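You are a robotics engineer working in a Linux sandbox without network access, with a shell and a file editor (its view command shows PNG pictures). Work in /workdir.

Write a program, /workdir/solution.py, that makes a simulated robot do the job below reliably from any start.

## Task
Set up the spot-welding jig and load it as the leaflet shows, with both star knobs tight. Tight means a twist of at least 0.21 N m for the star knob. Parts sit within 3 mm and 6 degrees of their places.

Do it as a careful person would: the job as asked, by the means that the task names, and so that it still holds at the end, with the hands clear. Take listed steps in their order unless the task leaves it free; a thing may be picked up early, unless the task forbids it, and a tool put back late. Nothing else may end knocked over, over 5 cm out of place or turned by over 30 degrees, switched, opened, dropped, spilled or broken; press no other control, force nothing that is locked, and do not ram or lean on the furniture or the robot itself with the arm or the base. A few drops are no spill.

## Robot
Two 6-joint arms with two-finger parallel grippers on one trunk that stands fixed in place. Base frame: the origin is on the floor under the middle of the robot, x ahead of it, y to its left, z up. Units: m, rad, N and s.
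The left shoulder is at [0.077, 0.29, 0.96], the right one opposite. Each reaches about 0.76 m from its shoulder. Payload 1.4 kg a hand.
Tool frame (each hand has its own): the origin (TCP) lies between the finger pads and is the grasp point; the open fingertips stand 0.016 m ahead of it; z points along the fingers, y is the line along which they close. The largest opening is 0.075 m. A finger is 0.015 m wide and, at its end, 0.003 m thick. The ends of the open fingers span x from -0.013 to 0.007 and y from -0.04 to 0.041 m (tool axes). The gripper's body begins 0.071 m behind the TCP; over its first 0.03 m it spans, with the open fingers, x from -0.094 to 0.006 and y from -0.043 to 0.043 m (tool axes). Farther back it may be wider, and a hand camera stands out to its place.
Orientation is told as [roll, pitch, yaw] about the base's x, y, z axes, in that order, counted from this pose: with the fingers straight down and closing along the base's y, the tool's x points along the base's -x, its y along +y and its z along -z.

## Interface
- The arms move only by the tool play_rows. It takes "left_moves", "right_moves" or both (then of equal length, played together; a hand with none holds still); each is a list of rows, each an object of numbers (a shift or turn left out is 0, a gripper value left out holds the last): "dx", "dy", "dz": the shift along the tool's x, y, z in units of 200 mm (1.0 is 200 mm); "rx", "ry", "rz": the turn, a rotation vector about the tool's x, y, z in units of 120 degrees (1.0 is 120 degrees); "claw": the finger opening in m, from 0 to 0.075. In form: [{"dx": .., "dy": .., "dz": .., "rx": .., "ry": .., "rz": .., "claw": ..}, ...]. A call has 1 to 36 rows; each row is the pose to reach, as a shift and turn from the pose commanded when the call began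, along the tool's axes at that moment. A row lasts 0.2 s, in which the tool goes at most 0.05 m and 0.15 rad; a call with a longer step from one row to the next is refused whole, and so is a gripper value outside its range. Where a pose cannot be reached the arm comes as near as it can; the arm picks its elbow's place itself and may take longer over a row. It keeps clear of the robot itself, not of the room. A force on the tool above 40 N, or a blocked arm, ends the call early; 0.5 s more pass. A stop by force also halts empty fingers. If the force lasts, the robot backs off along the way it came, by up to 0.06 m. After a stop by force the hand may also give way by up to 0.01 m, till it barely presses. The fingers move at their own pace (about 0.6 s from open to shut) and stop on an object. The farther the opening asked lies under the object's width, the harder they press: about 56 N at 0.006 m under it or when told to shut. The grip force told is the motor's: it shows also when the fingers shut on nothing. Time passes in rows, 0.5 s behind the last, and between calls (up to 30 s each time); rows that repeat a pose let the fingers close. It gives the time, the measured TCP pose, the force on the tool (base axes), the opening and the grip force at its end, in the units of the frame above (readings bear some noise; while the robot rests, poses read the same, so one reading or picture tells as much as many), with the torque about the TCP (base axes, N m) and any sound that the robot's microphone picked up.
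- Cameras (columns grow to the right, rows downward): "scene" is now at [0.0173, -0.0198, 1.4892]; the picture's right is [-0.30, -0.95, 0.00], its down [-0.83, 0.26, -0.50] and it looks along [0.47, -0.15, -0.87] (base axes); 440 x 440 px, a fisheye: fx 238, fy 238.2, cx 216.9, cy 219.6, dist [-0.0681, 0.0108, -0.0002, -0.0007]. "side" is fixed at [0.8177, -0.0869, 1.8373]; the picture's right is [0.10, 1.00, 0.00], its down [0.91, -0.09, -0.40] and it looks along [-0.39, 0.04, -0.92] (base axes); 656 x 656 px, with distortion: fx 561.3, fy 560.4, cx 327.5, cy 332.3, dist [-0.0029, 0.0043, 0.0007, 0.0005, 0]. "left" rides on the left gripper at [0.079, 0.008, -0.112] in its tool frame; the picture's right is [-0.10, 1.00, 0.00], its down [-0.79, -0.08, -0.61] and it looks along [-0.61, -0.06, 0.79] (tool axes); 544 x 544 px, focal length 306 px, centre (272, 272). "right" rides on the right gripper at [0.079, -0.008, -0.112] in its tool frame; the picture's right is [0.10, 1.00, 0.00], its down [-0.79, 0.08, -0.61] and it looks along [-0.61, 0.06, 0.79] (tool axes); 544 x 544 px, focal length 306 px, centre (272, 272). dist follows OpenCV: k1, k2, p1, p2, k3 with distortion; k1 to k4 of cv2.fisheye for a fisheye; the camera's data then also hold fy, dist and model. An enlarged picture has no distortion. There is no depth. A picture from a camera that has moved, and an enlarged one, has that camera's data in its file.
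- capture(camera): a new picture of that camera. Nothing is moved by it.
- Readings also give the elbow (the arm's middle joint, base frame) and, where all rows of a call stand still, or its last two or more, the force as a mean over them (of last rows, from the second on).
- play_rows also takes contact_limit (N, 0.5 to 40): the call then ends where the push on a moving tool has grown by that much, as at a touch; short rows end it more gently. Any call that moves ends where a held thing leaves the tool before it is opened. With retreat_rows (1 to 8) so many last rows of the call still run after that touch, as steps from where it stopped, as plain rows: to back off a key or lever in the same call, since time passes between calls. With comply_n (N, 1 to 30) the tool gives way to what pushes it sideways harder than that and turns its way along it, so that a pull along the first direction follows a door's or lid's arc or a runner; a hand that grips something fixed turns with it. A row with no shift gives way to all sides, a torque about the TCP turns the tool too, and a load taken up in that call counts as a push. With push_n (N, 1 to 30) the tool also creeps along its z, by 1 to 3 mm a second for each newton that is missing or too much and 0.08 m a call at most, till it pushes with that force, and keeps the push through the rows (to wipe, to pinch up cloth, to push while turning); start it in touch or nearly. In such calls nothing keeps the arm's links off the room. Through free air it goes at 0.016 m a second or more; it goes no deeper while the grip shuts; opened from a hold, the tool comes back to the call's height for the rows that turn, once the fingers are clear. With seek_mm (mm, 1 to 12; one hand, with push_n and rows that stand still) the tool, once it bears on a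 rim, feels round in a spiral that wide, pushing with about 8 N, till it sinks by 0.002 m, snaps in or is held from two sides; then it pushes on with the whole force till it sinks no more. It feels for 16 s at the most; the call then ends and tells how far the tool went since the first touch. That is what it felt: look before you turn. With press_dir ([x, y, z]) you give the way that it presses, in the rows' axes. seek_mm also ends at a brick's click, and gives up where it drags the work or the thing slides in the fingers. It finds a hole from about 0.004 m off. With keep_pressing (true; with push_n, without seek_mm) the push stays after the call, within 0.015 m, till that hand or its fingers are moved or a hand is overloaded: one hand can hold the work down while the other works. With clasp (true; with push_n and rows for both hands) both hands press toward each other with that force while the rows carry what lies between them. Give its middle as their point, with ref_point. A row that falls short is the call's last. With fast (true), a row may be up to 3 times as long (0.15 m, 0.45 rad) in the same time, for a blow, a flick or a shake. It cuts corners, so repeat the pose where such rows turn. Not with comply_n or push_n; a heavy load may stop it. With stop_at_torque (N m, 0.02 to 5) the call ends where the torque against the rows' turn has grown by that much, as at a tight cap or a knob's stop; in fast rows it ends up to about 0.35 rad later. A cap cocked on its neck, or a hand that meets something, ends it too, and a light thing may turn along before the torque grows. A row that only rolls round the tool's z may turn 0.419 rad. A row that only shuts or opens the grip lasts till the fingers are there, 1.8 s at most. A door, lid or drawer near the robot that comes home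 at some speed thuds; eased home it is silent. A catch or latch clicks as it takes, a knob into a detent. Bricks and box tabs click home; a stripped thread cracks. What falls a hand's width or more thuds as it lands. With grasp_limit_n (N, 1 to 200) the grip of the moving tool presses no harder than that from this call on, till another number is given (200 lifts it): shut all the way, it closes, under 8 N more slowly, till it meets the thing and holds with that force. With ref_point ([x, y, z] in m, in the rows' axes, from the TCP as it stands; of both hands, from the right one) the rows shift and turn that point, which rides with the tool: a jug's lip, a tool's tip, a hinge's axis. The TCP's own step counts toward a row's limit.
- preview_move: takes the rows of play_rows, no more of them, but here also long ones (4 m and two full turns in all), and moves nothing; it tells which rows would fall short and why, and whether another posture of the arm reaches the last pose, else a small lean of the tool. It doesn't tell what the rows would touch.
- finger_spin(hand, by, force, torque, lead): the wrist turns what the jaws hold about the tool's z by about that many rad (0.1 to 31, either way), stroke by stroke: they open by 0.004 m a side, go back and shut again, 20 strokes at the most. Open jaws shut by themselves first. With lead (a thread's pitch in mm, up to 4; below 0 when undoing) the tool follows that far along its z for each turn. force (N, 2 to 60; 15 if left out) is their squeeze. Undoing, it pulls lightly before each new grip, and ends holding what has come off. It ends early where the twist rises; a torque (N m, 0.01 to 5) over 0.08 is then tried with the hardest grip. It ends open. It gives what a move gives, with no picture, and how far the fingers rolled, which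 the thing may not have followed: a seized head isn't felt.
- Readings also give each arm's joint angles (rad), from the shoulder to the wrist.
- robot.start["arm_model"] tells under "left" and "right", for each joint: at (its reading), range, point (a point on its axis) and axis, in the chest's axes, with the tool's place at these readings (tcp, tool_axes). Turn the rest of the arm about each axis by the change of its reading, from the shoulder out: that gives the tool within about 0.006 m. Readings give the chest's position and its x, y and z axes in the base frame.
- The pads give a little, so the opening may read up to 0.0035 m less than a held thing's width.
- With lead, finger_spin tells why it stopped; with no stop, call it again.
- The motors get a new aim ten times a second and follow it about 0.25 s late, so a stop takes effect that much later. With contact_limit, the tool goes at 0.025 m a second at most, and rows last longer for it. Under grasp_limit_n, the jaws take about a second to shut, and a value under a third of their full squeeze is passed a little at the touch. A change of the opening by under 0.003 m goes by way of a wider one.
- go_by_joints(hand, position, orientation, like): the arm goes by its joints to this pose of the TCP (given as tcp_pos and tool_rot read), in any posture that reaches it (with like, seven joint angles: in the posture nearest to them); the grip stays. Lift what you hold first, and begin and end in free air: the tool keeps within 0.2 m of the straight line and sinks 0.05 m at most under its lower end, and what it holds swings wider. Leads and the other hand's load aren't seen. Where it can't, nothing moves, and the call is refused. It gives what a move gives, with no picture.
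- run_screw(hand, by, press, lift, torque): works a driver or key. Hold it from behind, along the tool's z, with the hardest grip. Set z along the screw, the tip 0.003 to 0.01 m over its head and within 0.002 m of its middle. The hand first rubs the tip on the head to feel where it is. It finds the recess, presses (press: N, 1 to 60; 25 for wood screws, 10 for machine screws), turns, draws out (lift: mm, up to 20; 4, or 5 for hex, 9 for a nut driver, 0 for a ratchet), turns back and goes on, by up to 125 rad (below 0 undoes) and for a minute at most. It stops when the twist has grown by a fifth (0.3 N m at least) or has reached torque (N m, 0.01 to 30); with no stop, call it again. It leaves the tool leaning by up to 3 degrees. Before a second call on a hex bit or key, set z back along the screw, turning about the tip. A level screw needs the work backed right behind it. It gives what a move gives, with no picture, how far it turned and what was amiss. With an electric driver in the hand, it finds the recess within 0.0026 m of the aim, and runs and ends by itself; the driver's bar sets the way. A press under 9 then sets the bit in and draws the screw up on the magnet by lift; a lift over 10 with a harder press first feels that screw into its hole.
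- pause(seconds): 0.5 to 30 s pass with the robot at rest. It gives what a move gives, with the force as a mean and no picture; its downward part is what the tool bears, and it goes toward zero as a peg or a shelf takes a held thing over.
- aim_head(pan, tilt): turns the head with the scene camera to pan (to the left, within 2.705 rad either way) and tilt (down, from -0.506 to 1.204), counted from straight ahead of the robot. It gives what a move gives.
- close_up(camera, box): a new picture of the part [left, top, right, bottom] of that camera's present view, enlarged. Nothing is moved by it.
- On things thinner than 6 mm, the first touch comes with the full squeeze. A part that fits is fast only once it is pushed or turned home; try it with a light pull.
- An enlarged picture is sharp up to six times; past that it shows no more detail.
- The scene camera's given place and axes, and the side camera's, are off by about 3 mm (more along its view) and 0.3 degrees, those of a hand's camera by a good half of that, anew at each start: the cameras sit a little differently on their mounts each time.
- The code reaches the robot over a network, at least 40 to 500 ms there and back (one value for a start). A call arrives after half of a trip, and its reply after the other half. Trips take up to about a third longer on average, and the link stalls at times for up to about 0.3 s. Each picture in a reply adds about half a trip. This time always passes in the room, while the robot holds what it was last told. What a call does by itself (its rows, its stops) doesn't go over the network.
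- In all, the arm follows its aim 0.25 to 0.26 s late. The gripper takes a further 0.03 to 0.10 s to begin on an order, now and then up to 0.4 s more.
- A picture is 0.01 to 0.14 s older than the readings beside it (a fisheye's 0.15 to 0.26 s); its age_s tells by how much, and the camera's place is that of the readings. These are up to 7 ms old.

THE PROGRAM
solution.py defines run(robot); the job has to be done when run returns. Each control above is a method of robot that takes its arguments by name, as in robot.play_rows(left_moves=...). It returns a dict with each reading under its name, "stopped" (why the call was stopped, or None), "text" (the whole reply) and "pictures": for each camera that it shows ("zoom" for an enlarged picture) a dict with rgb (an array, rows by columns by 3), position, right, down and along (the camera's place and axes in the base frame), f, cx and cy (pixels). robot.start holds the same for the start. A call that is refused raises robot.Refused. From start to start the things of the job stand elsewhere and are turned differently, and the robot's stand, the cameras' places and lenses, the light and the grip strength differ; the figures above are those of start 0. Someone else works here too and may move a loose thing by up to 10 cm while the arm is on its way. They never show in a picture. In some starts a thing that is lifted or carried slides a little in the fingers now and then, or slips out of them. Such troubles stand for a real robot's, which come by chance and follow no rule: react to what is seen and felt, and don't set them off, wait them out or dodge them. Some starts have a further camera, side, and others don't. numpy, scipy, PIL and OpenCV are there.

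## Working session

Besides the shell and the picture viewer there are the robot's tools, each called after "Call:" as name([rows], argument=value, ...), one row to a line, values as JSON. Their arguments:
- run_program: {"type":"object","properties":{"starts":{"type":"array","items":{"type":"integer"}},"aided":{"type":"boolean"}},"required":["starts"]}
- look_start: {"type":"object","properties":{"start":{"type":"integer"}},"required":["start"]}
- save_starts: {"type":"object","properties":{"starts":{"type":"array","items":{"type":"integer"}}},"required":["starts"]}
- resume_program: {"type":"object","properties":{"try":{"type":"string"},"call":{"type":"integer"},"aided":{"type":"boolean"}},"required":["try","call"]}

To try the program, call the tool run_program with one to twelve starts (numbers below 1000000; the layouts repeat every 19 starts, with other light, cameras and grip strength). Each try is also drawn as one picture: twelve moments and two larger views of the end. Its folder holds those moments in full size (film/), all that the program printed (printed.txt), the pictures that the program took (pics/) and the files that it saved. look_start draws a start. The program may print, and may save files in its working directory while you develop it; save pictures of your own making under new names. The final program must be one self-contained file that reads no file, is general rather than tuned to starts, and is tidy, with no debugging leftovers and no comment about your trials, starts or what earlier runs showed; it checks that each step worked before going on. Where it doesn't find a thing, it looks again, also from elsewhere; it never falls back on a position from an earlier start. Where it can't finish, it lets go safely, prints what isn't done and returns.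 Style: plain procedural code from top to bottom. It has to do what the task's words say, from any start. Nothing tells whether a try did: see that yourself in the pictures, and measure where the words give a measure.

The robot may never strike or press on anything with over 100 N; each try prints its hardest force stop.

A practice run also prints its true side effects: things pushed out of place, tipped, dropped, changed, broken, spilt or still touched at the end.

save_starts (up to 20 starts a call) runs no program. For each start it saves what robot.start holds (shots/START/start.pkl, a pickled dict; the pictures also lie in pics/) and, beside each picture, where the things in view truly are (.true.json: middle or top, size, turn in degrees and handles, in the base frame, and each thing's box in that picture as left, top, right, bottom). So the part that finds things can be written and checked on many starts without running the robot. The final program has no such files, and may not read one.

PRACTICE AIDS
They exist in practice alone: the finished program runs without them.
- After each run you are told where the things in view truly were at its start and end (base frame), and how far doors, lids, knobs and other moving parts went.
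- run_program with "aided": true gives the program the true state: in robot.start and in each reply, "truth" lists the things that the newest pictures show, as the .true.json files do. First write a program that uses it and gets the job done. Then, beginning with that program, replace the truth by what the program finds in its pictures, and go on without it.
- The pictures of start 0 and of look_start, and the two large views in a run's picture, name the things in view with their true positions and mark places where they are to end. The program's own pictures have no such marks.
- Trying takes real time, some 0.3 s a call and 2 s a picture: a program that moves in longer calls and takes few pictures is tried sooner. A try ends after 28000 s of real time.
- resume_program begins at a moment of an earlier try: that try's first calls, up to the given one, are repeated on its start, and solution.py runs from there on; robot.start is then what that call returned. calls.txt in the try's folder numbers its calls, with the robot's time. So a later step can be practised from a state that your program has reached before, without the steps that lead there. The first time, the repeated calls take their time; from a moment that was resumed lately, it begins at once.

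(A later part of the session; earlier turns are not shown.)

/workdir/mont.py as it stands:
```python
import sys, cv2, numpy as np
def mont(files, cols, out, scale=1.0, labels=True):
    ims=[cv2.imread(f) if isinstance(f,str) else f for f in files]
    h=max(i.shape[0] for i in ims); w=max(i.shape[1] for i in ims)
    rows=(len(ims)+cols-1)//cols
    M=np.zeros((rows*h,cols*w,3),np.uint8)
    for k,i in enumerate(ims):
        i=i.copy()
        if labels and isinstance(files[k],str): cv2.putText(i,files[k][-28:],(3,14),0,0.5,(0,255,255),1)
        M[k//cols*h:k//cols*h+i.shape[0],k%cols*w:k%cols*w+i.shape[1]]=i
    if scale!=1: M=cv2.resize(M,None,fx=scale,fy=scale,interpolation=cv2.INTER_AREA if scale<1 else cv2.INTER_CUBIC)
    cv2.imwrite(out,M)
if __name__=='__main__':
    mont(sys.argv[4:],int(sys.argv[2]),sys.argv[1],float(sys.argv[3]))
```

Call:
run_program(starts=[0,3,8], aided=true)

```text
start 0: the program ran to its end; ended at 135 s after 120 calls; force stops 0; side effects: none; picture: runs/004_start0/film.png
truly, at the start (base frame, m): locating post middle [0.542, 0.33, 0.768], turned 71.0 degrees; locating post middle [0.581, 0.031, 0.768], turned -114.0 degrees; locating post middle [0.649, 0.195, 0.768], turned 27.0 degrees; locating post middle [0.566, 0.112, 0.768], turned 5.0 degrees; rest post middle [0.33, -0.12, 0.761], turned -6.0 degrees; rest post middle [0.585, 0.269, 0.761], turned -2.0 degrees; backing post middle [0.654, 0.095, 0.761], turned -2.0 degrees; backing post middle [0.462, 0.296, 0.761], turned -140.0 degrees; ribbed panel middle [0.354, -0.441, 0.75], turned 106.0 degrees; steel channel middle [0.553, -0.334, 0.751], turned -60.0 degrees; clamp strap middle [0.593, -0.202, 0.746], turned -109.0 degrees;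 steel channel middle [0.488, -0.5, 0.751], turned -173.0 degrees; clamp strap middle [0.318, -0.246, 0.746], turned 58.0 degrees; star knob middle [0.273, 0.124, 0.749], turned 157.0 degrees; star knob middle [0.277, 0.236, 0.749], turned -179.0 degrees; blue post holder middle [0.44, 0.175, 0.749], turned -90.0 degrees
truly, at the end (base frame, m): locating post middle [0.542, 0.33, 0.768], turned 71.0 degrees; locating post middle [0.581, 0.031, 0.768], turned -114.0 degrees; locating post middle [0.649, 0.195, 0.768], turned 27.0 degrees; locating post middle [0.566, 0.112, 0.768], turned 5.0 degrees; rest post middle [0.33, -0.12, 0.761], turned -6.0 degrees; rest post middle [0.585, 0.269, 0.761], turned -2.0 degrees; backing post middle [0.654, 0.095, 0.761], turned -2.0 degrees; backing post middle [0.462, 0.296, 0.761], turned -140.0 degrees; ribbed panel middle [0.354, -0.441, 0.75], turned 106.0 degrees; steel channel middle [0.553, -0.334, 0.751], turned -60.0 degrees; clamp strap middle [0.593, -0.202, 0.746], turned -109.0 degrees; steel channel middle [0.488, -0.5, 0.751], turned -173.0 degrees; clamp strap middle [0.318, -0.246, 0.746], turned 58.0 degrees; star knob middle [0.273, 0.124, 0.749], turned 157.0 degrees; star knob middle [0.277, 0.236, 0.749], turned -179.0 degrees; blue post holder middle [0.44, 0.175, 0.749], turned -90.0 degrees
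 -0.124  0.963] [ 0.0001 -0.0012  0.0015] [ 0.    -0.009  0.006] None
right [ 0.331 -0.044  0.894] [0.0009 0.0021 0.0047] [ 0.021  0.005 -0.002] None
right [ 0.387 -0.088  0.871] [-0.0046 -0.0037 -0.0047] [-0.021  0.002 -0.015] None
right [ 0.27  -0.209  0.924] [0.0073 0.0047 0.0012] [ 0.003 -0.008  0.002] None
right [ 0.391 -0.193  0.851] [-0.0066 -0.0008 -0.0018] [-0.     0.001  0.003] None
0 1 [ 1.3  0.1 -1.1] [-3.3, 1.5, -0.4] 89.8
0 1 [ 3.1 -0.4  0.4] [-2.9, 1.2, -0.6] 90.8
0 1 [ 0.   0.1 -0.3] [-3.9, 0.0, -1.2] 91.8
0 1 [ 2.6 -0.6 -0.5] [-4.0, 0.7, -0.8] 92.8
0 1 [ 0.4 -0.1 -0.5] [-2.7, 0.7, -0.2] 93.7
0 1 [ 1.5 -0.3 -0.7] [-3.3, 1.2, 0.0] 94.7
0 -1 [0.  0.2 0.2] [0.4, 0.0, -0.6] 95.7
0 -1 [-0.1 -0.6 -0.1] [-1.3, 0.8, -0.6] 96.6
0 -1 [ 0.  -0.3  0.2] [0.2, -0.2, 0.2] 97.6
0 -1 [-0.2 -0.2 -0.1] [1.0, -0.2, -0.1] 98.6
0 -1 [-2.1  0.6 -1.5] [2.1, 0.5, 0.5] 99.5
0 -1 [-1.6  0.  -0.8] [3.0, 0.5, 0.1] 100.5
0 3 [0.3 0.  0.2] [-2.6, 0.6, -0.1] 101.5
0 -3 [-0.5 -0.4 -0.3] [3.9, -1.0, 0.3] 102.4
0 3 [ 0.1  0.5 -0.1] [-1.2, -0.2, -0.3] 103.4
0 -3 [ 0.  -0.3  0.1] [2.4, -0.4, 0.1] 104.4
1 1 [ 0.   0.3 -0.2] [1.7, -0.3, -0.3] 105.3
1 1 [-1.8  1.9 -2.2] [2.2, -1.6, -0.6] 106.3
1 1 [0.2 0.4 0.1] [3.0, -0.8, -0.4] 107.3
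1 1 [0. 0. 0.] [2.6, -1.8, -0.1] 108.2
1 1 [0.1 0.4 0. ] [3.1, -1.2, 0.1] 109.2
1 1 [0.3 0.8 0.1] [2.9, -1.6, 0.1] 110.2
1 -1 [ 0.2  0.  -0.2] [2.8, -1.7, -0.3] 111.2
1 -1 [-0.1 -0.4 -0.1] [2.7, 0.0, -0.3] 112.1
1 -1 [0. 0. 0.] [2.3, -0.9, 0.5] 113.1
1 -1 [-0.5 -0.6 -0.1] [1.8, -1.1, 0.8] 114.1
1 -1 [-0.3 -1.   0.2] [1.9, -0.6, 0.3] 115.0
1 -1 [-0.1 -0.6 -0.1] [1.0, 0.0, -1.7] 116.0
1 3 [ 0.3  1.3 -0.1] [2.1, -0.6, 0.0] 117.0
1 -3 [-0.1 -0.9  0.1] [0.5, 0.3, -0.9] 117.9
1 3 [0.3 1.1 0.3] [1.2, 0.0, -0.8] 118.9
1 -3 [-0.3 -1.   0. ] [2.0, -0.6, -0.8] 119.9
2 1 [-0.1 -0.1  0. ] [0.9, 0.5, -0.9] 120.8
2 1 [-0.3  0.1  0.2] [0.5, 0.8, -2.2] 121.8
2 1 [-0.8 -0.4  0. ] [0.7, 0.7, -0.8] 122.8
2 1 [-0.1  0.2  1. ] [0.0, 1.0, -1.9] 123.8
2 1 [ 0.9 -0.3  1.5] [-0.8, 0.9, -1.8] 124.7
2 1 [-0.2  0.   0.4] [-0.4, 0.7, -1.1] 125.7
2 -1 [0.2 0.4 0. ] [0.0, -0.2, -1.5] 126.7
2 -1 [0. 0. 0.] [0.5, -0.4, -1.6] 127.6
2 -1 [ 0.  -0.2  0. ] [1.2, -0.8, -0.8] 128.6
2 -1 [ 0.3 -0.3 -0.1] [1.5, -0.3, -0.9] 129.6
2 -1 [ 0.9 -0.4 -0.1] [2.4, -0.5, 0.2] 130.5
2 -1 [-0.9  0.4 -1.4] [3.1, -1.0, 0.5] 131.5
2 3 [0.  0.  0.1] [1.9, -0.2, 0.1] 132.5
2 -3 [ 0.4 -0.6 -0.3] [1.0, 0.7, -0.6] 133.4
2 3 [-0.3  0.   0.3] [1.2, -0.1, -0.3] 134.4
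2 -3 [ 0.  -0.4 -0.2] [2.2, -0.3, 0.0] 135.4

start 3: the program ran to its end; ended at 157 s after 120 calls; force stops 0; side effects: none; picture: runs/004_start3/film.png
truly, at the start (base frame, m): locating post middle [0.429, 0.409, 0.768], turned -23.0 degrees; locating post middle [0.292, 0.349, 0.768], turned 57.0 degrees; locating post middle [0.611, 0.288, 0.768], turned -102.0 degrees; locating post middle [0.59, 0.204, 0.768], turned 126.0 degrees; rest post middle [0.335, 0.188, 0.761], turned -155.0 degrees; rest post middle [0.368, 0.363, 0.761], turned 31.0 degrees; backing post middle [0.413, 0.191, 0.761], turned 33.0 degrees; backing post middle [0.405, 0.489, 0.761], turned -121.0 degrees; ribbed panel middle [0.359, -0.375, 0.75], turned 92.0 degrees; steel channel middle [0.472, -0.273, 0.751], turned 178.0 degrees; clamp strap middle [0.319, 0.016, 0.746], turned 98.0 degrees; steel channel middle [0.594, -0.324, 0.751], turned -41.0 degrees; clamp strap middle [0.314, -0.163, 0.746], turned -122.0 degrees; star knob middle [0.545, 0.454, 0.749], turned -154.0 degrees; star knob middle [0.478, 0.408, 0.749], turned 179.0 degrees; blue post holder middle [0.44, 0.275, 0.749], turned -90.0 degrees
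truly, at the end (base frame, m): locating post middle [0.429, 0.409, 0.768], turned -23.0 degrees; locating post middle [0.292, 0.349, 0.768], turned 57.0 degrees; locating post middle [0.611, 0.288, 0.768], turned -102.0 degrees; locating post middle [0.59, 0.204, 0.768], turned 126.0 degrees; rest post middle [0.335, 0.188, 0.761], turned -155.0 degrees; rest post middle [0.368, 0.363, 0.761], turned 31.0 degrees; backing post middle [0.413, 0.191, 0.761], turned 33.0 degrees; backing post middle [0.405, 0.489, 0.761], turned -121.0 degrees; ribbed panel middle [0.359, -0.375, 0.75], turned 92.0 degrees; steel channel middle [0.472, -0.273, 0.751], turned 178.0 degrees; clamp strap middle [0.319, 0.016, 0.746], turned 98.0 degrees; steel channel middle [0.594, -0.324, 0.751], turned -41.0 degrees; clamp strap middle [0.314, -0.163, 0.746], turned -122.0 degrees; star knob middle [0.545, 0.454, 0.749], turned -154.0 degrees; star knob middle [0.478, 0.408, 0.749], turned 179.0 degrees; blue post holder middle [0.44, 0.275, 0.749], turned -90.0 degrees
-0.0001  0.0013 -0.0032] [ 0.014  0.002 -0.01 ] None
right [0.328 0.003 0.903] [-0.0001 -0.0035  0.0069] [ 0.014 -0.015  0.003] None
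right [ 0.385 -0.091  0.959] [ 0.0085  0.0062 -0.0017] [ 0.009 -0.04  -0.002] None
right [ 0.396 -0.118  0.892] [-0.0114 -0.0053 -0.0014] [-0.032  0.05  -0.002] None
right [ 0.318 -0.088  0.929] [ 0.0001 -0.0021  0.0009] [ 0.009  0.001 -0.002] None
0 1 [ 2.4 -0.5  0.4] [-0.7, 0.5, -0.7] 107.1
0 1 [ 0.1  0.6 -0.5] [-2.4, 1.7, -0.4] 108.2
0 1 [ 1.9 -0.6  0.3] [-3.2, 1.6, 0.0] 109.2
0 1 [ 1.2 -0.3  0.5] [-2.4, 1.6, 0.0] 110.3
0 1 [1.5 0.  0.1] [-4.0, -0.2, 0.0] 111.3
0 1 [0. 0. 0.] [-1.8, 0.5, 0.3] 112.4
0 -1 [0.1 0.  0. ] [-2.4, 1.0, 0.8] 113.5
0 -1 [0.  0.  0.1] [-0.3, 0.1, 0.6] 114.5
0 -1 [-0.2 -0.2  0. ] [0.3, -0.7, 0.6] 115.6
0 -1 [ 0.   0.1 -0.1] [1.4, -1.0, -0.5] 116.6
0 -1 [-3.4  0.1 -2.4] [1.6, -0.8, -0.1] 117.7
0 -1 [-0.4  0.3 -0.3] [2.1, -1.1, -0.6] 118.8
0 3 [-0.3  0.4 -0.2] [-1.5, -0.3, -0.4] 119.8
0 -3 [-0.4 -0.4 -0.2] [2.8, -0.1, 0.6] 120.9
0 3 [ 0.1  0.5 -0.1] [-1.3, 0.7, 0.0] 121.9
0 -3 [-0.8 -0.2 -0.5] [3.5, 0.3, 0.0] 123.0
1 1 [ 0.1  0.4 -0.1] [1.4, -1.0, -1.1] 124.0
1 1 [0.1 1.  0. ] [1.4, -0.5, -0.2] 125.1
1 1 [-0.9  0.2 -0.7] [2.4, -1.0, 0.0] 126.2
1 1 [0.1 0.2 0.1] [2.1, -0.6, -0.4] 127.2
1 1 [0.5 1.  0.2] [2.4, -1.3, 1.3] 128.3
1 1 [ 0.1  1.2 -0.1] [2.8, -1.1, -0.3] 129.4
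1 -1 [-0.1 -0.3  0. ] [2.0, -0.2, 0.3] 130.4
1 -1 [-0.1 -0.5 -0.1] [2.6, 0.2, -1.1] 131.5
1 -1 [-0.1 -0.4  0. ] [1.7, 0.0, 0.0] 132.5
1 -1 [-0.3 -0.5  0.1] [2.0, -0.1, 0.3] 133.6
1 -1 [-0.1 -0.4  0. ] [1.4, 0.1, -0.4] 134.6
1 -1 [ 0.  -0.3  0. ] [1.7, -0.1, -0.4] 135.7
1 3 [0.4 1.3 0.1] [3.3, -0.1, -0.2] 136.7
1 -3 [-0.7 -1.9  0. ] [1.0, 0.7, -0.1] 137.8
1 3 [ 0.5  1.4 -0.2] [0.1, -0.3, -0.8] 138.8
1 -3 [-0.3 -1.6  0.1] [2.2, -0.2, -0.4] 139.9
2 1 [ 0.  -0.2  0.1] [0.5, 0.2, -0.5] 140.9
2 1 [-0.5  0.   0.1] [1.0, -1.3, -1.1] 142.0
2 1 [0.2 0.2 0. ] [0.1, 0.4, -1.2] 143.1
2 1 [-0.6  0.2  0.5] [0.6, 0.1, -1.1] 144.1
2 1 [ 0.5 -0.4  1.4] [0.8, 0.9, -0.4] 145.1
2 1 [-0.4  0.3  0.6] [-0.5, 0.2, -1.6] 146.2
2 -1 [ 0.  -0.2  0.1] [1.5, 0.1, -1.1] 147.2
2 -1 [0.  0.2 0. ] [0.7, -0.4, 1.5] 148.3
2 -1 [ 0.4 -0.1 -0.1] [1.5, 0.4, -0.7] 149.3
2 -1 [ 0.9 -0.2  0. ] [2.3, -0.6, -0.3] 150.4
2 -1 [ 0.6 -0.4 -0.5] [1.8, -0.1, -0.4] 151.4
2 -1 [-0.1  0.1 -0.6] [1.8, 0.5, 0.6] 152.5
2 3 [-0.7  0.   0.1] [1.6, -0.2, 0.2] 153.6
2 -3 [0.7 0.  0.1] [2.1, -0.6, -0.2] 154.6
2 3 [-0.8  0.   0. ] [1.1, 0.2, -0.7] 155.8
2 -3 [ 0.8 -0.2  0. ] [1.5, 0.1, -0.6] 156.8

start 8: the program ran to its end; ended at 157 s after 120 calls; force stops 0; side effects: none; picture: runs/004_start8/film.png
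truly, at the start (base frame, m): locating post middle [0.346, 0.306, 0.768], turned -71.0 degrees; locating post middle [0.614, 0.115, 0.768], turned 125.0 degrees; locating post middle [0.566, 0.436, 0.768], turned -54.0 degrees; locating post middle [0.629, 0.316, 0.768], turned 134.0 degrees; rest post middle [0.578, 0.286, 0.761], turned -179.0 degrees; rest post middle [0.679, 0.429, 0.761], turned -114.0 degrees; backing post middle [0.331, 0.198, 0.761], turned -163.0 degrees; backing post middle [0.396, 0.503, 0.761], turned 23.0 degrees; ribbed panel middle [0.346, -0.239, 0.75], turned -81.0 degrees; steel channel middle [0.568, -0.158, 0.751], turned 76.0 degrees; clamp strap middle [0.31, 0.118, 0.746], turned 174.0 degrees; steel channel middle [0.512, -0.295, 0.751], turned 60.0 degrees; clamp strap middle [0.321, 0.032, 0.746], turned 88.0 degrees; star knob middle [0.279, 0.38, 0.749], turned -96.0 degrees; star knob middle [0.315, 0.476, 0.749], turned 71.0 degrees; blue post holder middle [0.44, 0.375, 0.749], turned -90.0 degrees
truly, at the end (base frame, m): locating post middle [0.346, 0.306, 0.768], turned -71.0 degrees; locating post middle [0.614, 0.115, 0.768], turned 125.0 degrees; locating post middle [0.566, 0.436, 0.768], turned -54.0 degrees; locating post middle [0.629, 0.316, 0.768], turned 134.0 degrees; rest post middle [0.578, 0.286, 0.761], turned -179.0 degrees; rest post middle [0.679, 0.429, 0.761], turned -114.0 degrees; backing post middle [0.331, 0.198, 0.761], turned -163.0 degrees; backing post middle [0.396, 0.503, 0.761], turned 23.0 degrees; ribbed panel middle [0.346, -0.239, 0.75], turned -81.0 degrees; steel channel middle [0.568, -0.158, 0.751], turned 76.0 degrees; clamp strap middle [0.31, 0.118, 0.746], turned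 174.0 degrees; steel channel middle [0.512, -0.295, 0.751], turned 60.0 degrees; clamp strap middle [0.321, 0.032, 0.746], turned 88.0 degrees; star knob middle [0.279, 0.38, 0.749], turned -96.0 degrees; star knob middle [0.315, 0.476, 0.749], turned 71.0 degrees; blue post holder middle [0.44, 0.375, 0.749], turned -90.0 degrees
9] [0.0012 0.0016 0.0008] [ 0.013 -0.011  0.01 ] None
right [ 0.284 -0.036  0.924] [-0.0023 -0.0007  0.0013] [-0.018  0.     0.005] None
right [0.401 0.    0.851] [-0.001  -0.0015  0.0058] [ 0.016 -0.012 -0.012] None
right [0.404 0.018 0.863] [ 0.0021  0.0006 -0.    ] [ 0.008  0.003 -0.001] None
right [0.366 0.054 0.848] [-0.0008 -0.0011 -0.0072] [-0.018  0.013  0.009] None
0 1 [ 0.7  0.2 -0.7] [-2.9, 0.6, -0.3] 104.9
0 1 [0. 0. 0.] [-1.5, 1.4, 0.2] 106.0
0 1 [ 1.1 -0.3  0.4] [-3.0, 1.0, 1.1] 107.1
0 1 [ 1.7 -0.5 -0.8] [-3.0, 0.6, 0.6] 108.3
0 1 [1.5 0.  0.4] [-3.5, 1.4, 0.8] 109.3
0 1 [ 1.6 -0.2  0.3] [-3.3, 0.4, 0.0] 110.4
0 -1 [0.1 0.1 0. ] [-1.3, 0.2, -0.4] 111.5
0 -1 [-0.1 -0.1  0. ] [-0.6, 0.0, 0.5] 112.6
0 -1 [-0.1  0.1  0. ] [1.9, 0.6, 0.4] 113.7
0 -1 [-2.1  0.2 -1.8] [2.1, -0.9, 0.7] 114.8
0 -1 [-1.7  0.1 -1. ] [2.3, -0.4, -0.2] 116.0
0 -1 [0. 0. 0.] [3.0, -1.1, 0.4] 117.1
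0 3 [0.2 0.3 0. ] [-1.3, 0.4, -0.7] 118.2
0 -3 [ 0.  -0.1  0. ] [2.1, 0.0, 0.2] 119.3
0 3 [ 0.1 -0.1 -0.1] [-1.1, -0.1, 0.0] 120.4
0 -3 [-0.7  0.1 -0.5] [3.3, -0.6, -0.1] 121.5
1 1 [ 0.1  0.4 -0.1] [1.9, -1.6, -0.1] 122.6
1 1 [-0.9  0.2 -0.8] [2.9, -0.9, -0.1] 123.7
1 1 [0.1 0.5 0. ] [4.3, -0.6, -1.1] 124.8
1 1 [0.  0.5 0. ] [2.7, -1.1, 0.2] 126.0
1 1 [-0.3  0.7  0.2] [2.5, -1.5, -0.8] 127.1
1 1 [ 0.3  1.1 -0.3] [2.9, -1.6, -0.5] 128.2
1 -1 [-0.4  0.1 -0.1] [3.3, -0.5, -0.2] 129.3
1 -1 [-0.1 -0.4 -0.1] [1.8, -1.5, -0.2] 130.3
1 -1 [-0.2 -0.4  0.1] [2.7, -1.1, -0.5] 131.4
1 -1 [-0.1 -0.4  0. ] [1.2, 0.2, -0.9] 132.5
1 -1 [-0.1 -0.6  0.2] [1.0, -0.4, -0.3] 133.6
1 -1 [-0.1 -0.2  0. ] [1.1, -0.5, 0.4] 134.7
1 3 [ 0.1  1.4 -0.2] [1.3, -1.2, 0.4] 135.8
1 -3 [-0.2 -1.4  0. ] [1.3, -0.2, -0.8] 136.9
1 3 [0.4 1.1 0.1] [3.5, -0.5, -0.4] 138.0
1 -3 [-0.4 -1.3  0.1] [2.1, 0.5, -0.1] 139.1
2 1 [0.1 0.  0.1] [2.2, -0.3, -0.7] 140.2
2 1 [-0.4  0.2  0. ] [-0.6, 0.3, 0.1] 141.3
2 1 [-0.5  0.4 -0.1] [0.0, 0.1, -1.8] 142.4
2 1 [-0.7 -0.6  0.6] [-0.1, 0.7, -1.6] 143.6
2 1 [ 0.5 -0.1  0.4] [-0.4, 0.4, -0.9] 144.7
2 1 [-0.2  0.4  1. ] [0.3, 0.6, -1.1] 145.8
2 -1 [0.1 0.  0. ] [0.8, -0.2, -0.6] 146.8
2 -1 [ 0.  -0.3  0.1] [-0.7, 0.5, -0.7] 147.9
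2 -1 [ 0.2 -0.2  0. ] [-0.2, -0.7, -1.3] 149.1
2 -1 [ 0.7 -0.3  0.1] [2.1, 0.2, -0.3] 150.2
2 -1 [ 0.6 -0.1 -0.2] [2.6, -0.2, -0.6] 151.3
2 -1 [ 0.9 -0.1  0. ] [2.0, -0.2, 0.4] 152.4
2 3 [-0.9  0.3 -0.2] [0.2, 0.3, -1.2] 153.5
2 -3 [ 0.9 -0.5  0. ] [0.4, -0.5, 0.7] 154.6
2 3 [-1.1  0.1  0.2] [-0.1, 0.4, -1.6] 155.7
2 -3 [ 1.2 -0.3 -0.3] [0.0, 1.4, 0.1] 156.8
```

```bash
cd /workdir; ls runs runs/004*
```

```text
runs:
002_start0
003_start5
004_start0
004_start3
004_start8

runs/004_start0:
calls.txt
film
film.png
log.pkl
pics
printed.txt
solution.py

runs/004_start3:
calls.txt
film
film.png
log.pkl
pics
printed.txt
solution.py

runs/004_start8:
calls.txt
film
film.png
log.pkl
pics
printed.txt
solution.py
```

```bash
cd /workdir; ls runs/004_start0/pics | grep png | tr '\n' ' '; ls -la --time-style=full-iso runs/004_start*/log.pkl; python3 -c "
import pickle
for s in (0,3,8):
    L=pickle.load(open(f'runs/004_start{s}/log.pkl','rb')); print(L[0]['wall']%1000,L[-1]['wall']%1000)
print([ (d['tag'],round(d['wall']-L[i]['wall'],2)) for i,d in enumerate(L[1:14])])
print(L[7].keys(), L[7]['text']); print(L[6]['text']);print(L[6].keys())
"; python3 mont.py v/a.png 4 0.9 runs/004_start0/pics/0{04,05,07,09,11,13,15,17,19,40,42,44}_*.png
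```

```text
000_left.png 000_right.png 000_scene.png 000_side.png 005_scene.png 006_zoom.png 008_left.png 011_left.png 013_left.png 015_left.png 018_left.png 020_left.png 022_left.png 025_left.png 027_left.png 030_left.png 032_left.png 034_left.png 037_left.png 039_left.png 041_left.png 044_left.png 048_right.png 050_right.png 053_right.png 055_right.png 058_right.png 060_right.png 062_right.png 065_right.png 067_right.png 069_right.png 072_right.png 074_right.png 077_right.png 079_right.png 081_right.png 084_right.png -rw-r--r-- 1 agent agent 33722022 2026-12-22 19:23:04.805837189 +0000 runs/004_start0/log.pkl
-rw-r--r-- 1 agent agent 33722455 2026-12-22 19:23:15.773836696 +0000 runs/004_start3/log.pkl
-rw-r--r-- 1 agent agent 33722175 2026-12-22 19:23:25.153836275 +0000 runs/004_start8/log.pkl
268.241060256958 384.69362592697144
271.8559286594391 395.6964318752289
275.981196641922 405.0752487182617
[('goto', 1.19), ('goto', 2.02), ('head', 0.84), ('scene', 1.52), ('scenez', 1.12), ('goto', 1.51), ('cal_left', 0.99), ('goto', 1.09), ('cal_left', 1.21), ('goto', 1.02), ('cal_left', 1.48), ('goto', 1.26), ('cal_left', 1.07)]
dict_keys(['stopped', 'text', 'taken', 'truth', 'pics', 'tag', 'wall', 'read']) taken
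time: 9.6
left_tcp_pos: [0.2563, 0.217, 0.9471]
left_tool_rot: [-0.195, -0.417, -0.227]
left_force: [1.4, -0.7, 0.7]
left_mean force: [2.25, 0.12, 1.51]
left_wrist_torque: [0.0, 0.03, -0.06]
left_finger_gap: 0.075
left_finger_force: 0.1
left_joint angles: [0.251, -0.463, 0.0, 2.332, 0.852, 1.386, 0.023]
left_elbow: [-0.0339, 0.3249, 1.1982]
right_tcp_pos: [0.2484, -0.5, 1.0003]
right_tool_rot: [-0.007, 0.0, -0.005]
right_force: [-1.0, 1.7, -0.3]
right_mean force: [-1.53, 1.59, -1.27]
right_wrist_torque: [-0.08, 0.02, -0.03]
right_finger_gap: 0.0748
right_finger_force: 0.1
right_joint angles: [-0.709, 0.129, 0.0, 1.607, 1.4, 1.576, -0.703]
right_elbow: [0.1016, -0.3343, 1.2213]
left joints allow a turn about the tool's z of: [2.269, -2.269]
chest position: [0.0, 0.0001, 0.9601]
chest axes: [[1.0, 0.0, 0.0], [0.0, 1.0, 0.0], [0.0, 0.0, 1.0]]
head pan, tilt: [0.223, 1.051]
dict_keys(['stopped', 'text', 'time', 'left_tcp_pos', 'left_tool_rot', 'left_force', 'left_mean force', 'left_wrist_torque', 'left_finger_gap', 'left_finger_force', 'left_joint angles', 'left_elbow', 'right_tcp_pos', 'right_tool_rot', 'right_force', 'right_mean force', 'right_wrist_torque', 'right_finger_gap', 'right_finger_force', 'right_joint angles', 'right_elbow', "left joints allow a turn about the tool's z of", 'chest position', 'chest axes', 'head pan, tilt', 'truth', 'pics', 'tag', 'wall', 'read'])[ WARN:0@0.024] global loadsave.cpp:275 findDecoder imread_('runs/004_start0/pics/004_*.png'): can't open/read file: check file path/integrity
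[ WARN:0@0.043] global loadsave.cpp:275 findDecoder imread_('runs/004_start0/pics/007_*.png'): can't open/read file: check file path/integrity
[ WARN:0@0.043] global loadsave.cpp:275 findDecoder imread_('runs/004_start0/pics/009_*.png'): can't open/read file: check file path/integrity
[ WARN:0@0.112] global loadsave.cpp:275 findDecoder imread_('runs/004_start0/pics/017_*.png'): can't open/read file: check file path/integrity
[ WARN:0@0.112] global loadsave.cpp:275 findDecoder imread_('runs/004_start0/pics/019_*.png'): can't open/read file: check file path/integrity
[ WARN:0@0.112] global loadsave.cpp:275 findDecoder imread_('runs/004_start0/pics/040_*.png'): can't open/read file: check file path/integrity
[ WARN:0@0.112] global loadsave.cpp:275 findDecoder imread_('runs/004_start0/pics/042_*.png'): can't open/read file: check file path/integrity
Traceback (most recent call last):
  File "/workdir/mont.py", line 14, in <module>
    mont(sys.argv[4:],int(sys.argv[2]),sys.argv[1],float(sys.argv[3]))
    ~~~~^^^^^^^^^^^^^^^^^^^^^^^^^^^^^^^^^^^^^^^^^^^^^^^^^^^^^^^^^^^^^^
  File "/workdir/mont.py", line 4, in mont
    h=max(i.shape[0] for i in ims); w=max(i.shape[1] for i in ims)
  File "/workdir/mont.py", line 4, in <genexpr>
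    h=max(i.shape[0] for i in ims); w=max(i.shape[1] for i in ims)
          ^^^^^^^
AttributeError: 'NoneType' object has no attribute 'shape'
```

View /workdir/v/a.png

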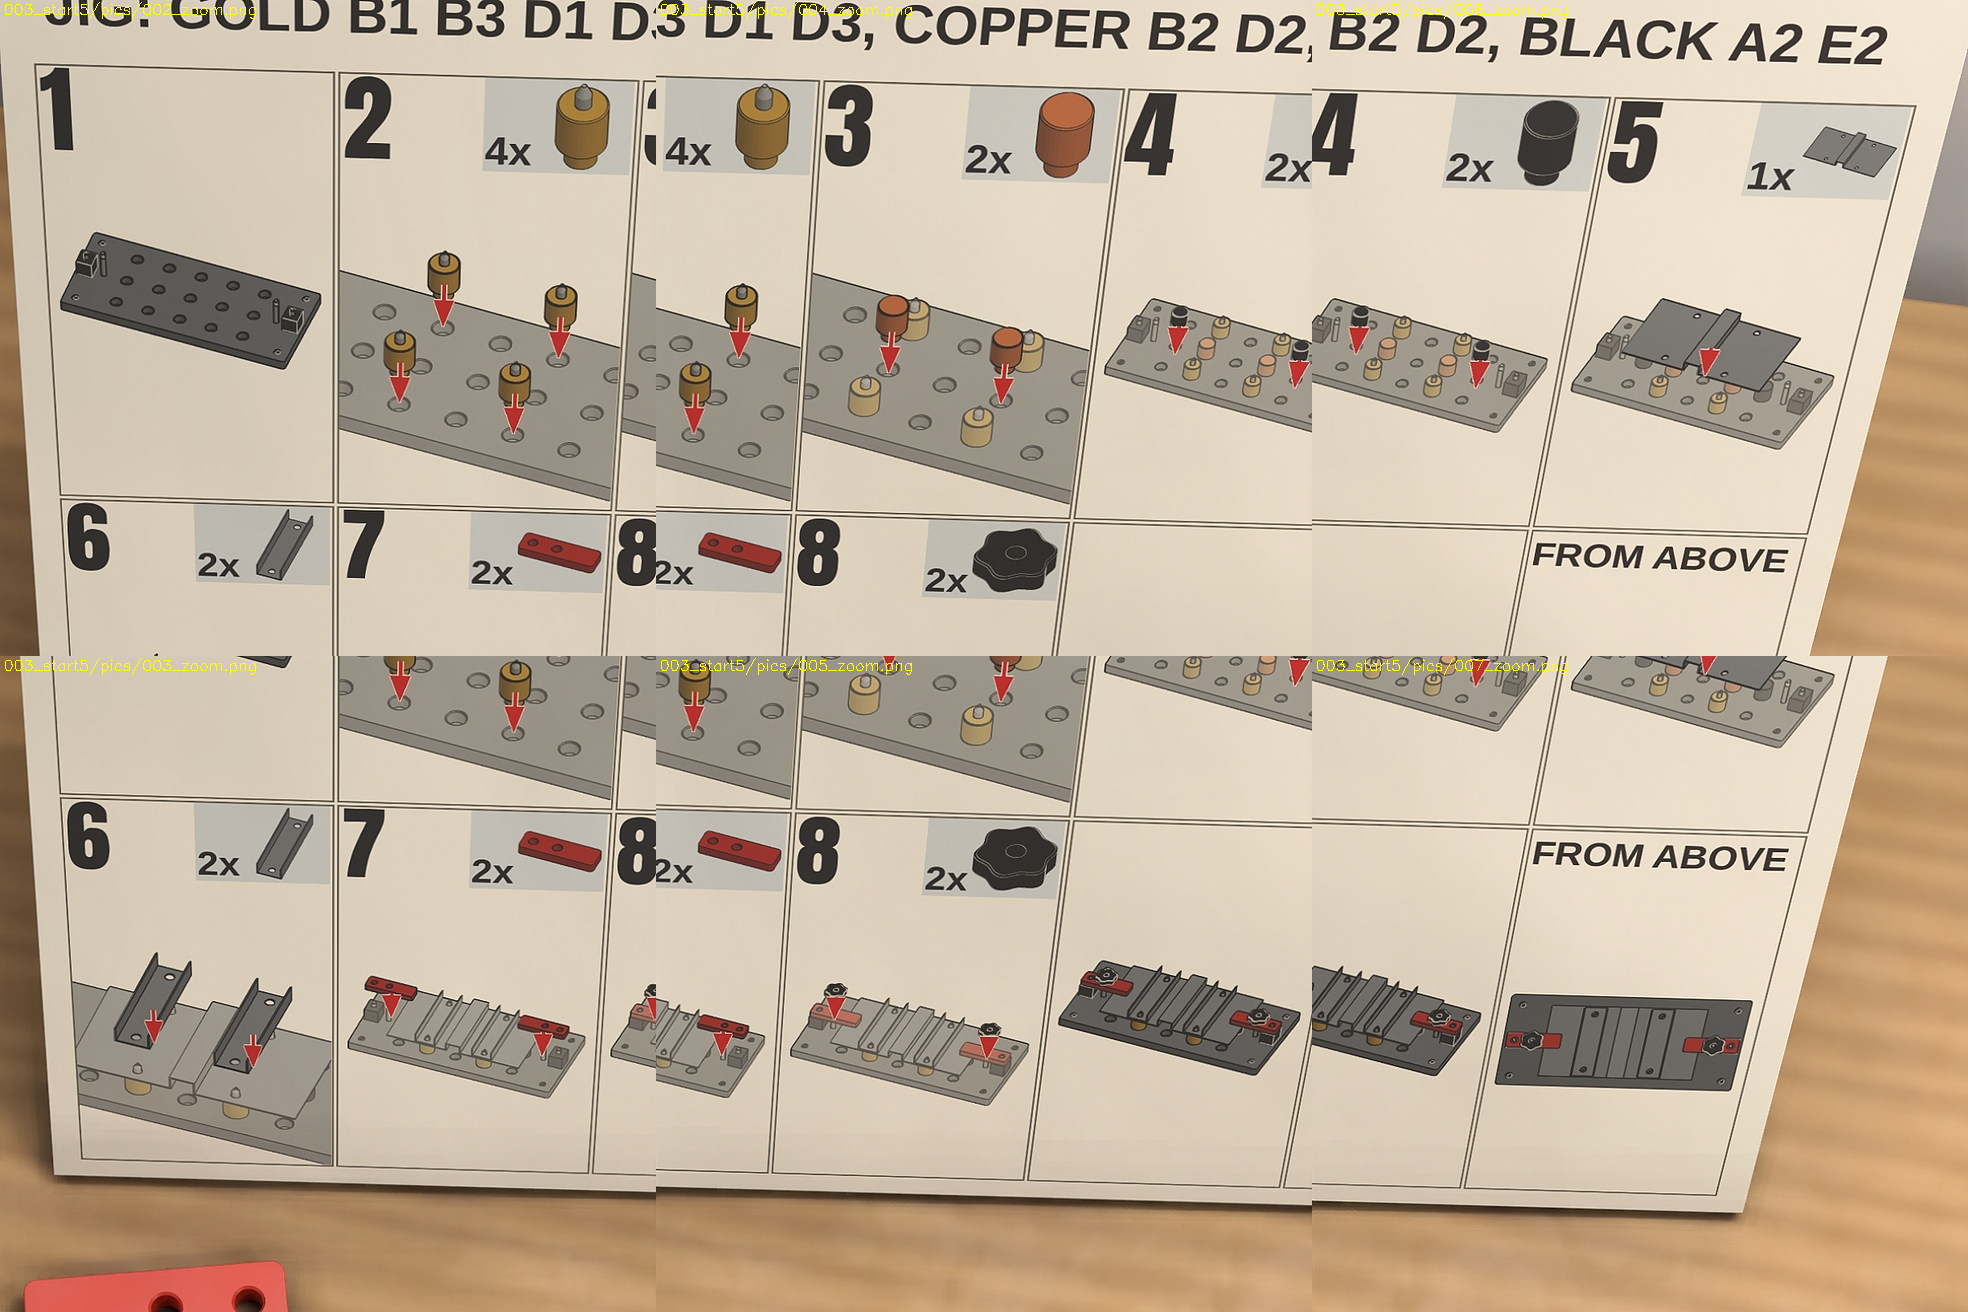

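```bash
cd /workdir; python3 mont.py v/a.png 3 1.0 runs/004_start0/pics/0{05,06,08,11,48,50}_*.png; df -h . | tail -1
```

```text
/dev/vda        252G  1.6G   80G   2% /
```

View /workdir/v/a.png

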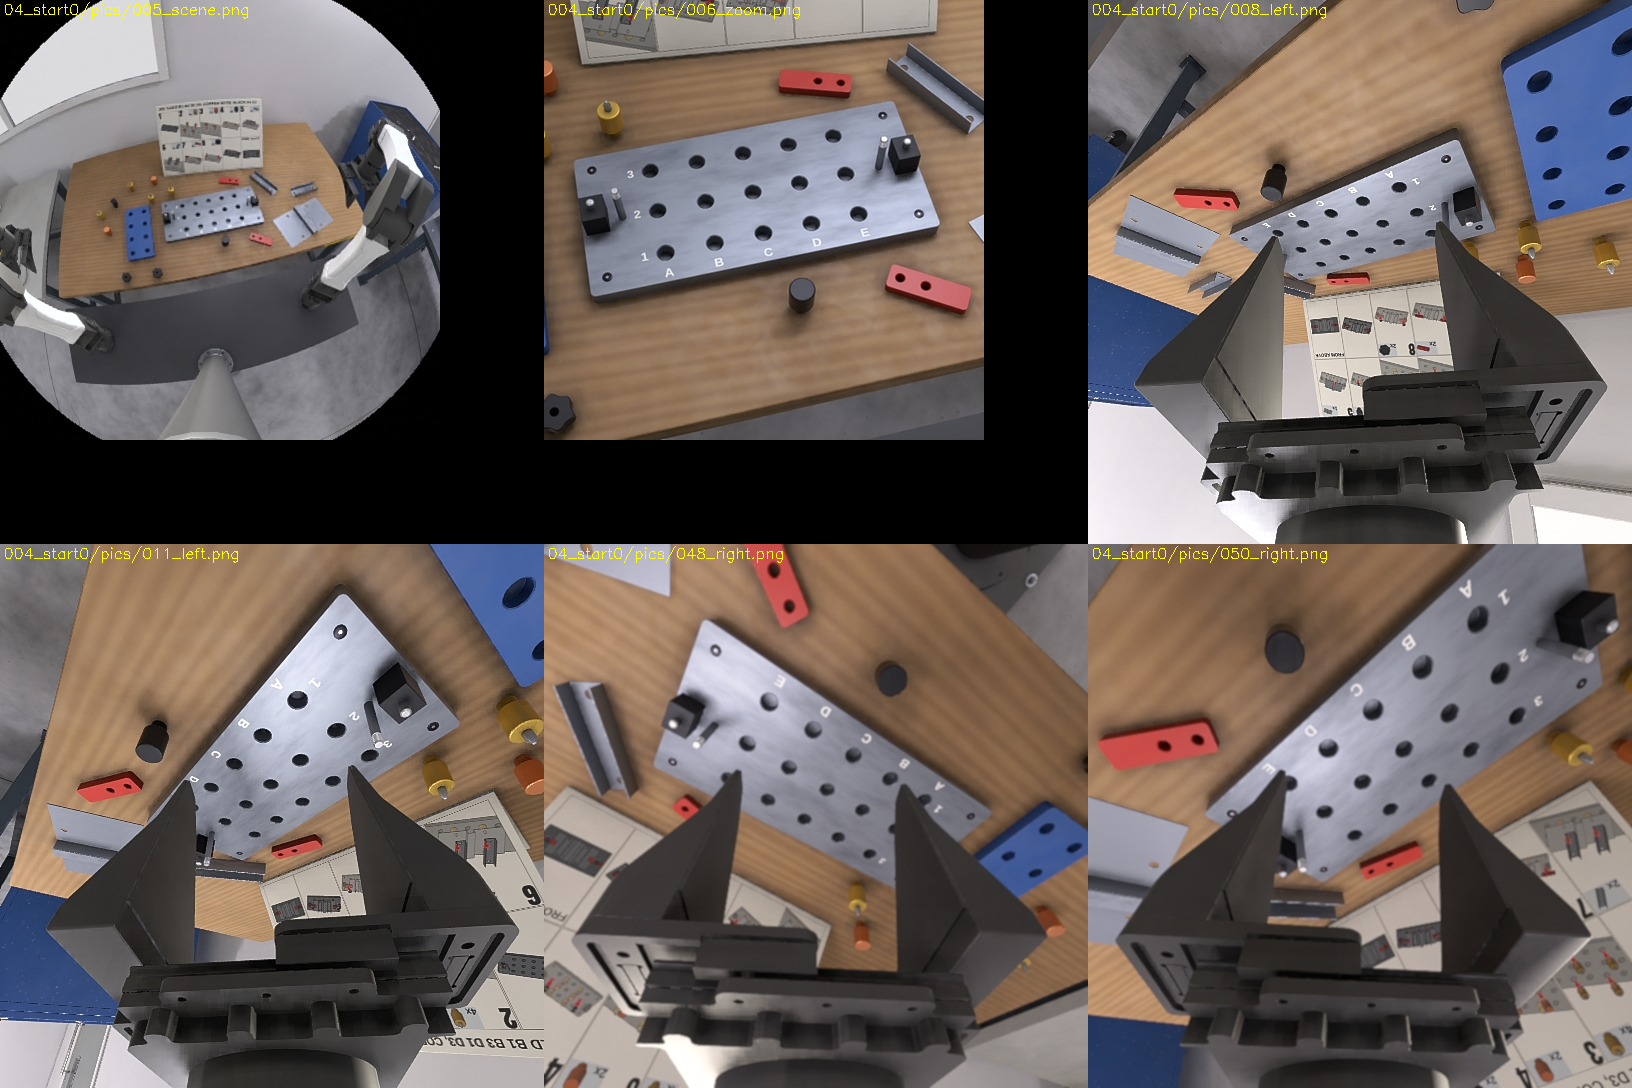

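```bash
cd /workdir; cat > dev/util.py <<'E'
import json, numpy as np, cv2, pickle, glob
def loadpic(f):
    d=json.load(open(f[:-4]+'.json')); d={k:(np.array(v) if isinstance(v,list) else v) for k,v in d.items()}
    d['rgb']=cv2.imread(f)[:,:,::-1].copy(); return d
def proj(p,X):
    R=np.array([p['right'],p['down'],p['along']]); q=(np.asarray(X)-p['position'])@R.T
    return np.stack([p['f']*q[...,0]/q[...,2]+p['cx'],p['f']*q[...,1]/q[...,2]+p['cy']],-1)
def back(p,uv,z):
    uv=np.asarray(uv,float); R=np.array([p['right'],p['down'],p['along']])
    d=np.stack([(uv[...,0]-p['cx'])/p['f'],(uv[...,1]-p['cy'])/p['f'],np.ones(uv.shape[:-1])],-1)@R
    return p['position']+d*((z-p['position'][2])/d[...,2])[...,None]
E
cat > dev/m1.py <<'E'
from util import *
np.set_printoptions(suppress=True,precision=1,linewidth=150)
P=lambda n: loadpic(f'../runs/003_start5/pics/{n:03d}_zoom.png')
z=0.755
a=P(8); b=P(9); c=P(10)
A3,A2,A1=back(a,[[545,226],[519,384],[492,545]],z)
E3=back(c,[1524-1312,163],z)
print('A1-A3',np.linalg.norm(A1-A3)*1e3,'A3-E3',np.linalg.norm(A3-E3)*1e3)
ey=(A3-E3)/np.linalg.norm(A3-E3); ex=np.cross(ey,[0,0,1]); o=A2-0.1*ey
loc=lambda X:np.array([(X-o)@ex,(X-o)@ey,X[...,2]-z]).T*1e3
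print('o',o*1e3,np.degrees(np.arctan2(ex[1],ex[0])))
print('hole dia',np.linalg.norm(np.diff(back(a,[[489,384],[549,384]],z),axis=0))*1e3)
print('edges',loc(back(a,[[480,117],[297,170],[400,637]],z)))
print('screw',loc(back(a,[[358,156]],z+.002)),loc(back(c,[[1726-1312,145]],z+.002)))
print('block foot',loc(back(a,[[348,404],[268,397],[362,318]],z)),loc(back(c,[[1664-1312,392],[1742-1312,400]],z)))
print('stud foot',loc(back(a,[[401,368]],z)),loc(back(c,[[1622-1312,340]],z)))
for h in (0.03,0.045,0.06):
    print(h,'stud top',loc(back(a,[[375,331]],z+h)),loc(back(c,[[1634-1312,306]],z+h)),'pin',loc(back(a,[[293,326]],z+h)),loc(back(c,[[1720-1312,325]],z+h)))
    print(h,'block top',loc(back(a,[[270,287],[347,296],[334,379],[255,371]],z+h)).ravel(),loc(back(c,[[1683-1312,283],[1761-1312,291],[1753-1312,374],[1674-1312,366]],z+h)).ravel())
d=P(12); q=back(d,[[821-656,845-656],[1060-656,820-656],[1098-656,1061-656],[855-656,1087-656]],0.741)
print('panel holes',np.linalg.norm(q-np.roll(q,1,0),axis=1)*1e3)
E
cd dev; python3 m1.py
```

```text
A1-A3 99.9358718342165 A3-E3 199.94421261258927
o [457.5  99.6 755. ] 0.07516499727994361
hole dia 18.200842906739602
edges [[ 81.3 125.1   0. ]
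 [ 57.1 178.    0. ]
 [-81.4 123.1   0. ]]
screw [[ 63.5 159.8   2. ]] [[  63.3 -160.1    2. ]]
block foot [[-13.1 150.4   0. ]
 [-14.3 174.8   0. ]
 [ 13.8 150.6   0. ]] [[ -14.6 -150.7    0. ]
 [ -13.8 -174.2    0. ]]
stud foot [[  0.1 136.3   0. ]] [[  -0.5 -136.2    0. ]]
0.03 stud top [[  4.1 140.2  30. ]] [[   4.2 -136.9   30. ]] pin [[  2.4 164.5  30. ]] [[   2.  -162.7   30. ]]
0.03 block top [ 13.1 173.3  30.   13.5 150.2  30.  -11.9 149.8  30.  -12.6 173.3  30. ] [  13.  -150.4   30.    13.7 -173.4   30.   -11.3 -174.    30.   -12.  -150.7   30. ]
0.045 stud top [[  1.  137.3  45. ]] [[   1.1 -136.2   45. ]] pin [[ -0.7 161.3  45. ]] [[  -1.1 -161.5   45. ]]
0.045 block top [  9.9 169.9  45.   10.3 147.1  45.  -14.7 146.8  45.  -15.5 170.   45. ] [   9.8 -149.4   45.    10.5 -172.2   45.   -14.2 -172.7   45.   -14.9 -149.8   45. ]
0.06 stud top [[ -2.1 134.4  60. ]] [[  -2.  -135.4   60. ]] pin [[ -3.8 158.   60. ]] [[  -4.2 -160.4   60. ]]
0.06 block top [  6.7 166.6  60.    7.1 144.1  60.  -17.6 143.7  60.  -18.4 166.6  60. ] [   6.6 -148.5   60.     7.3 -170.9   60.   -17.1 -171.4   60.   -17.8 -148.8   60. ]
panel holes [99.6 99.6 99.5 99.7]
```

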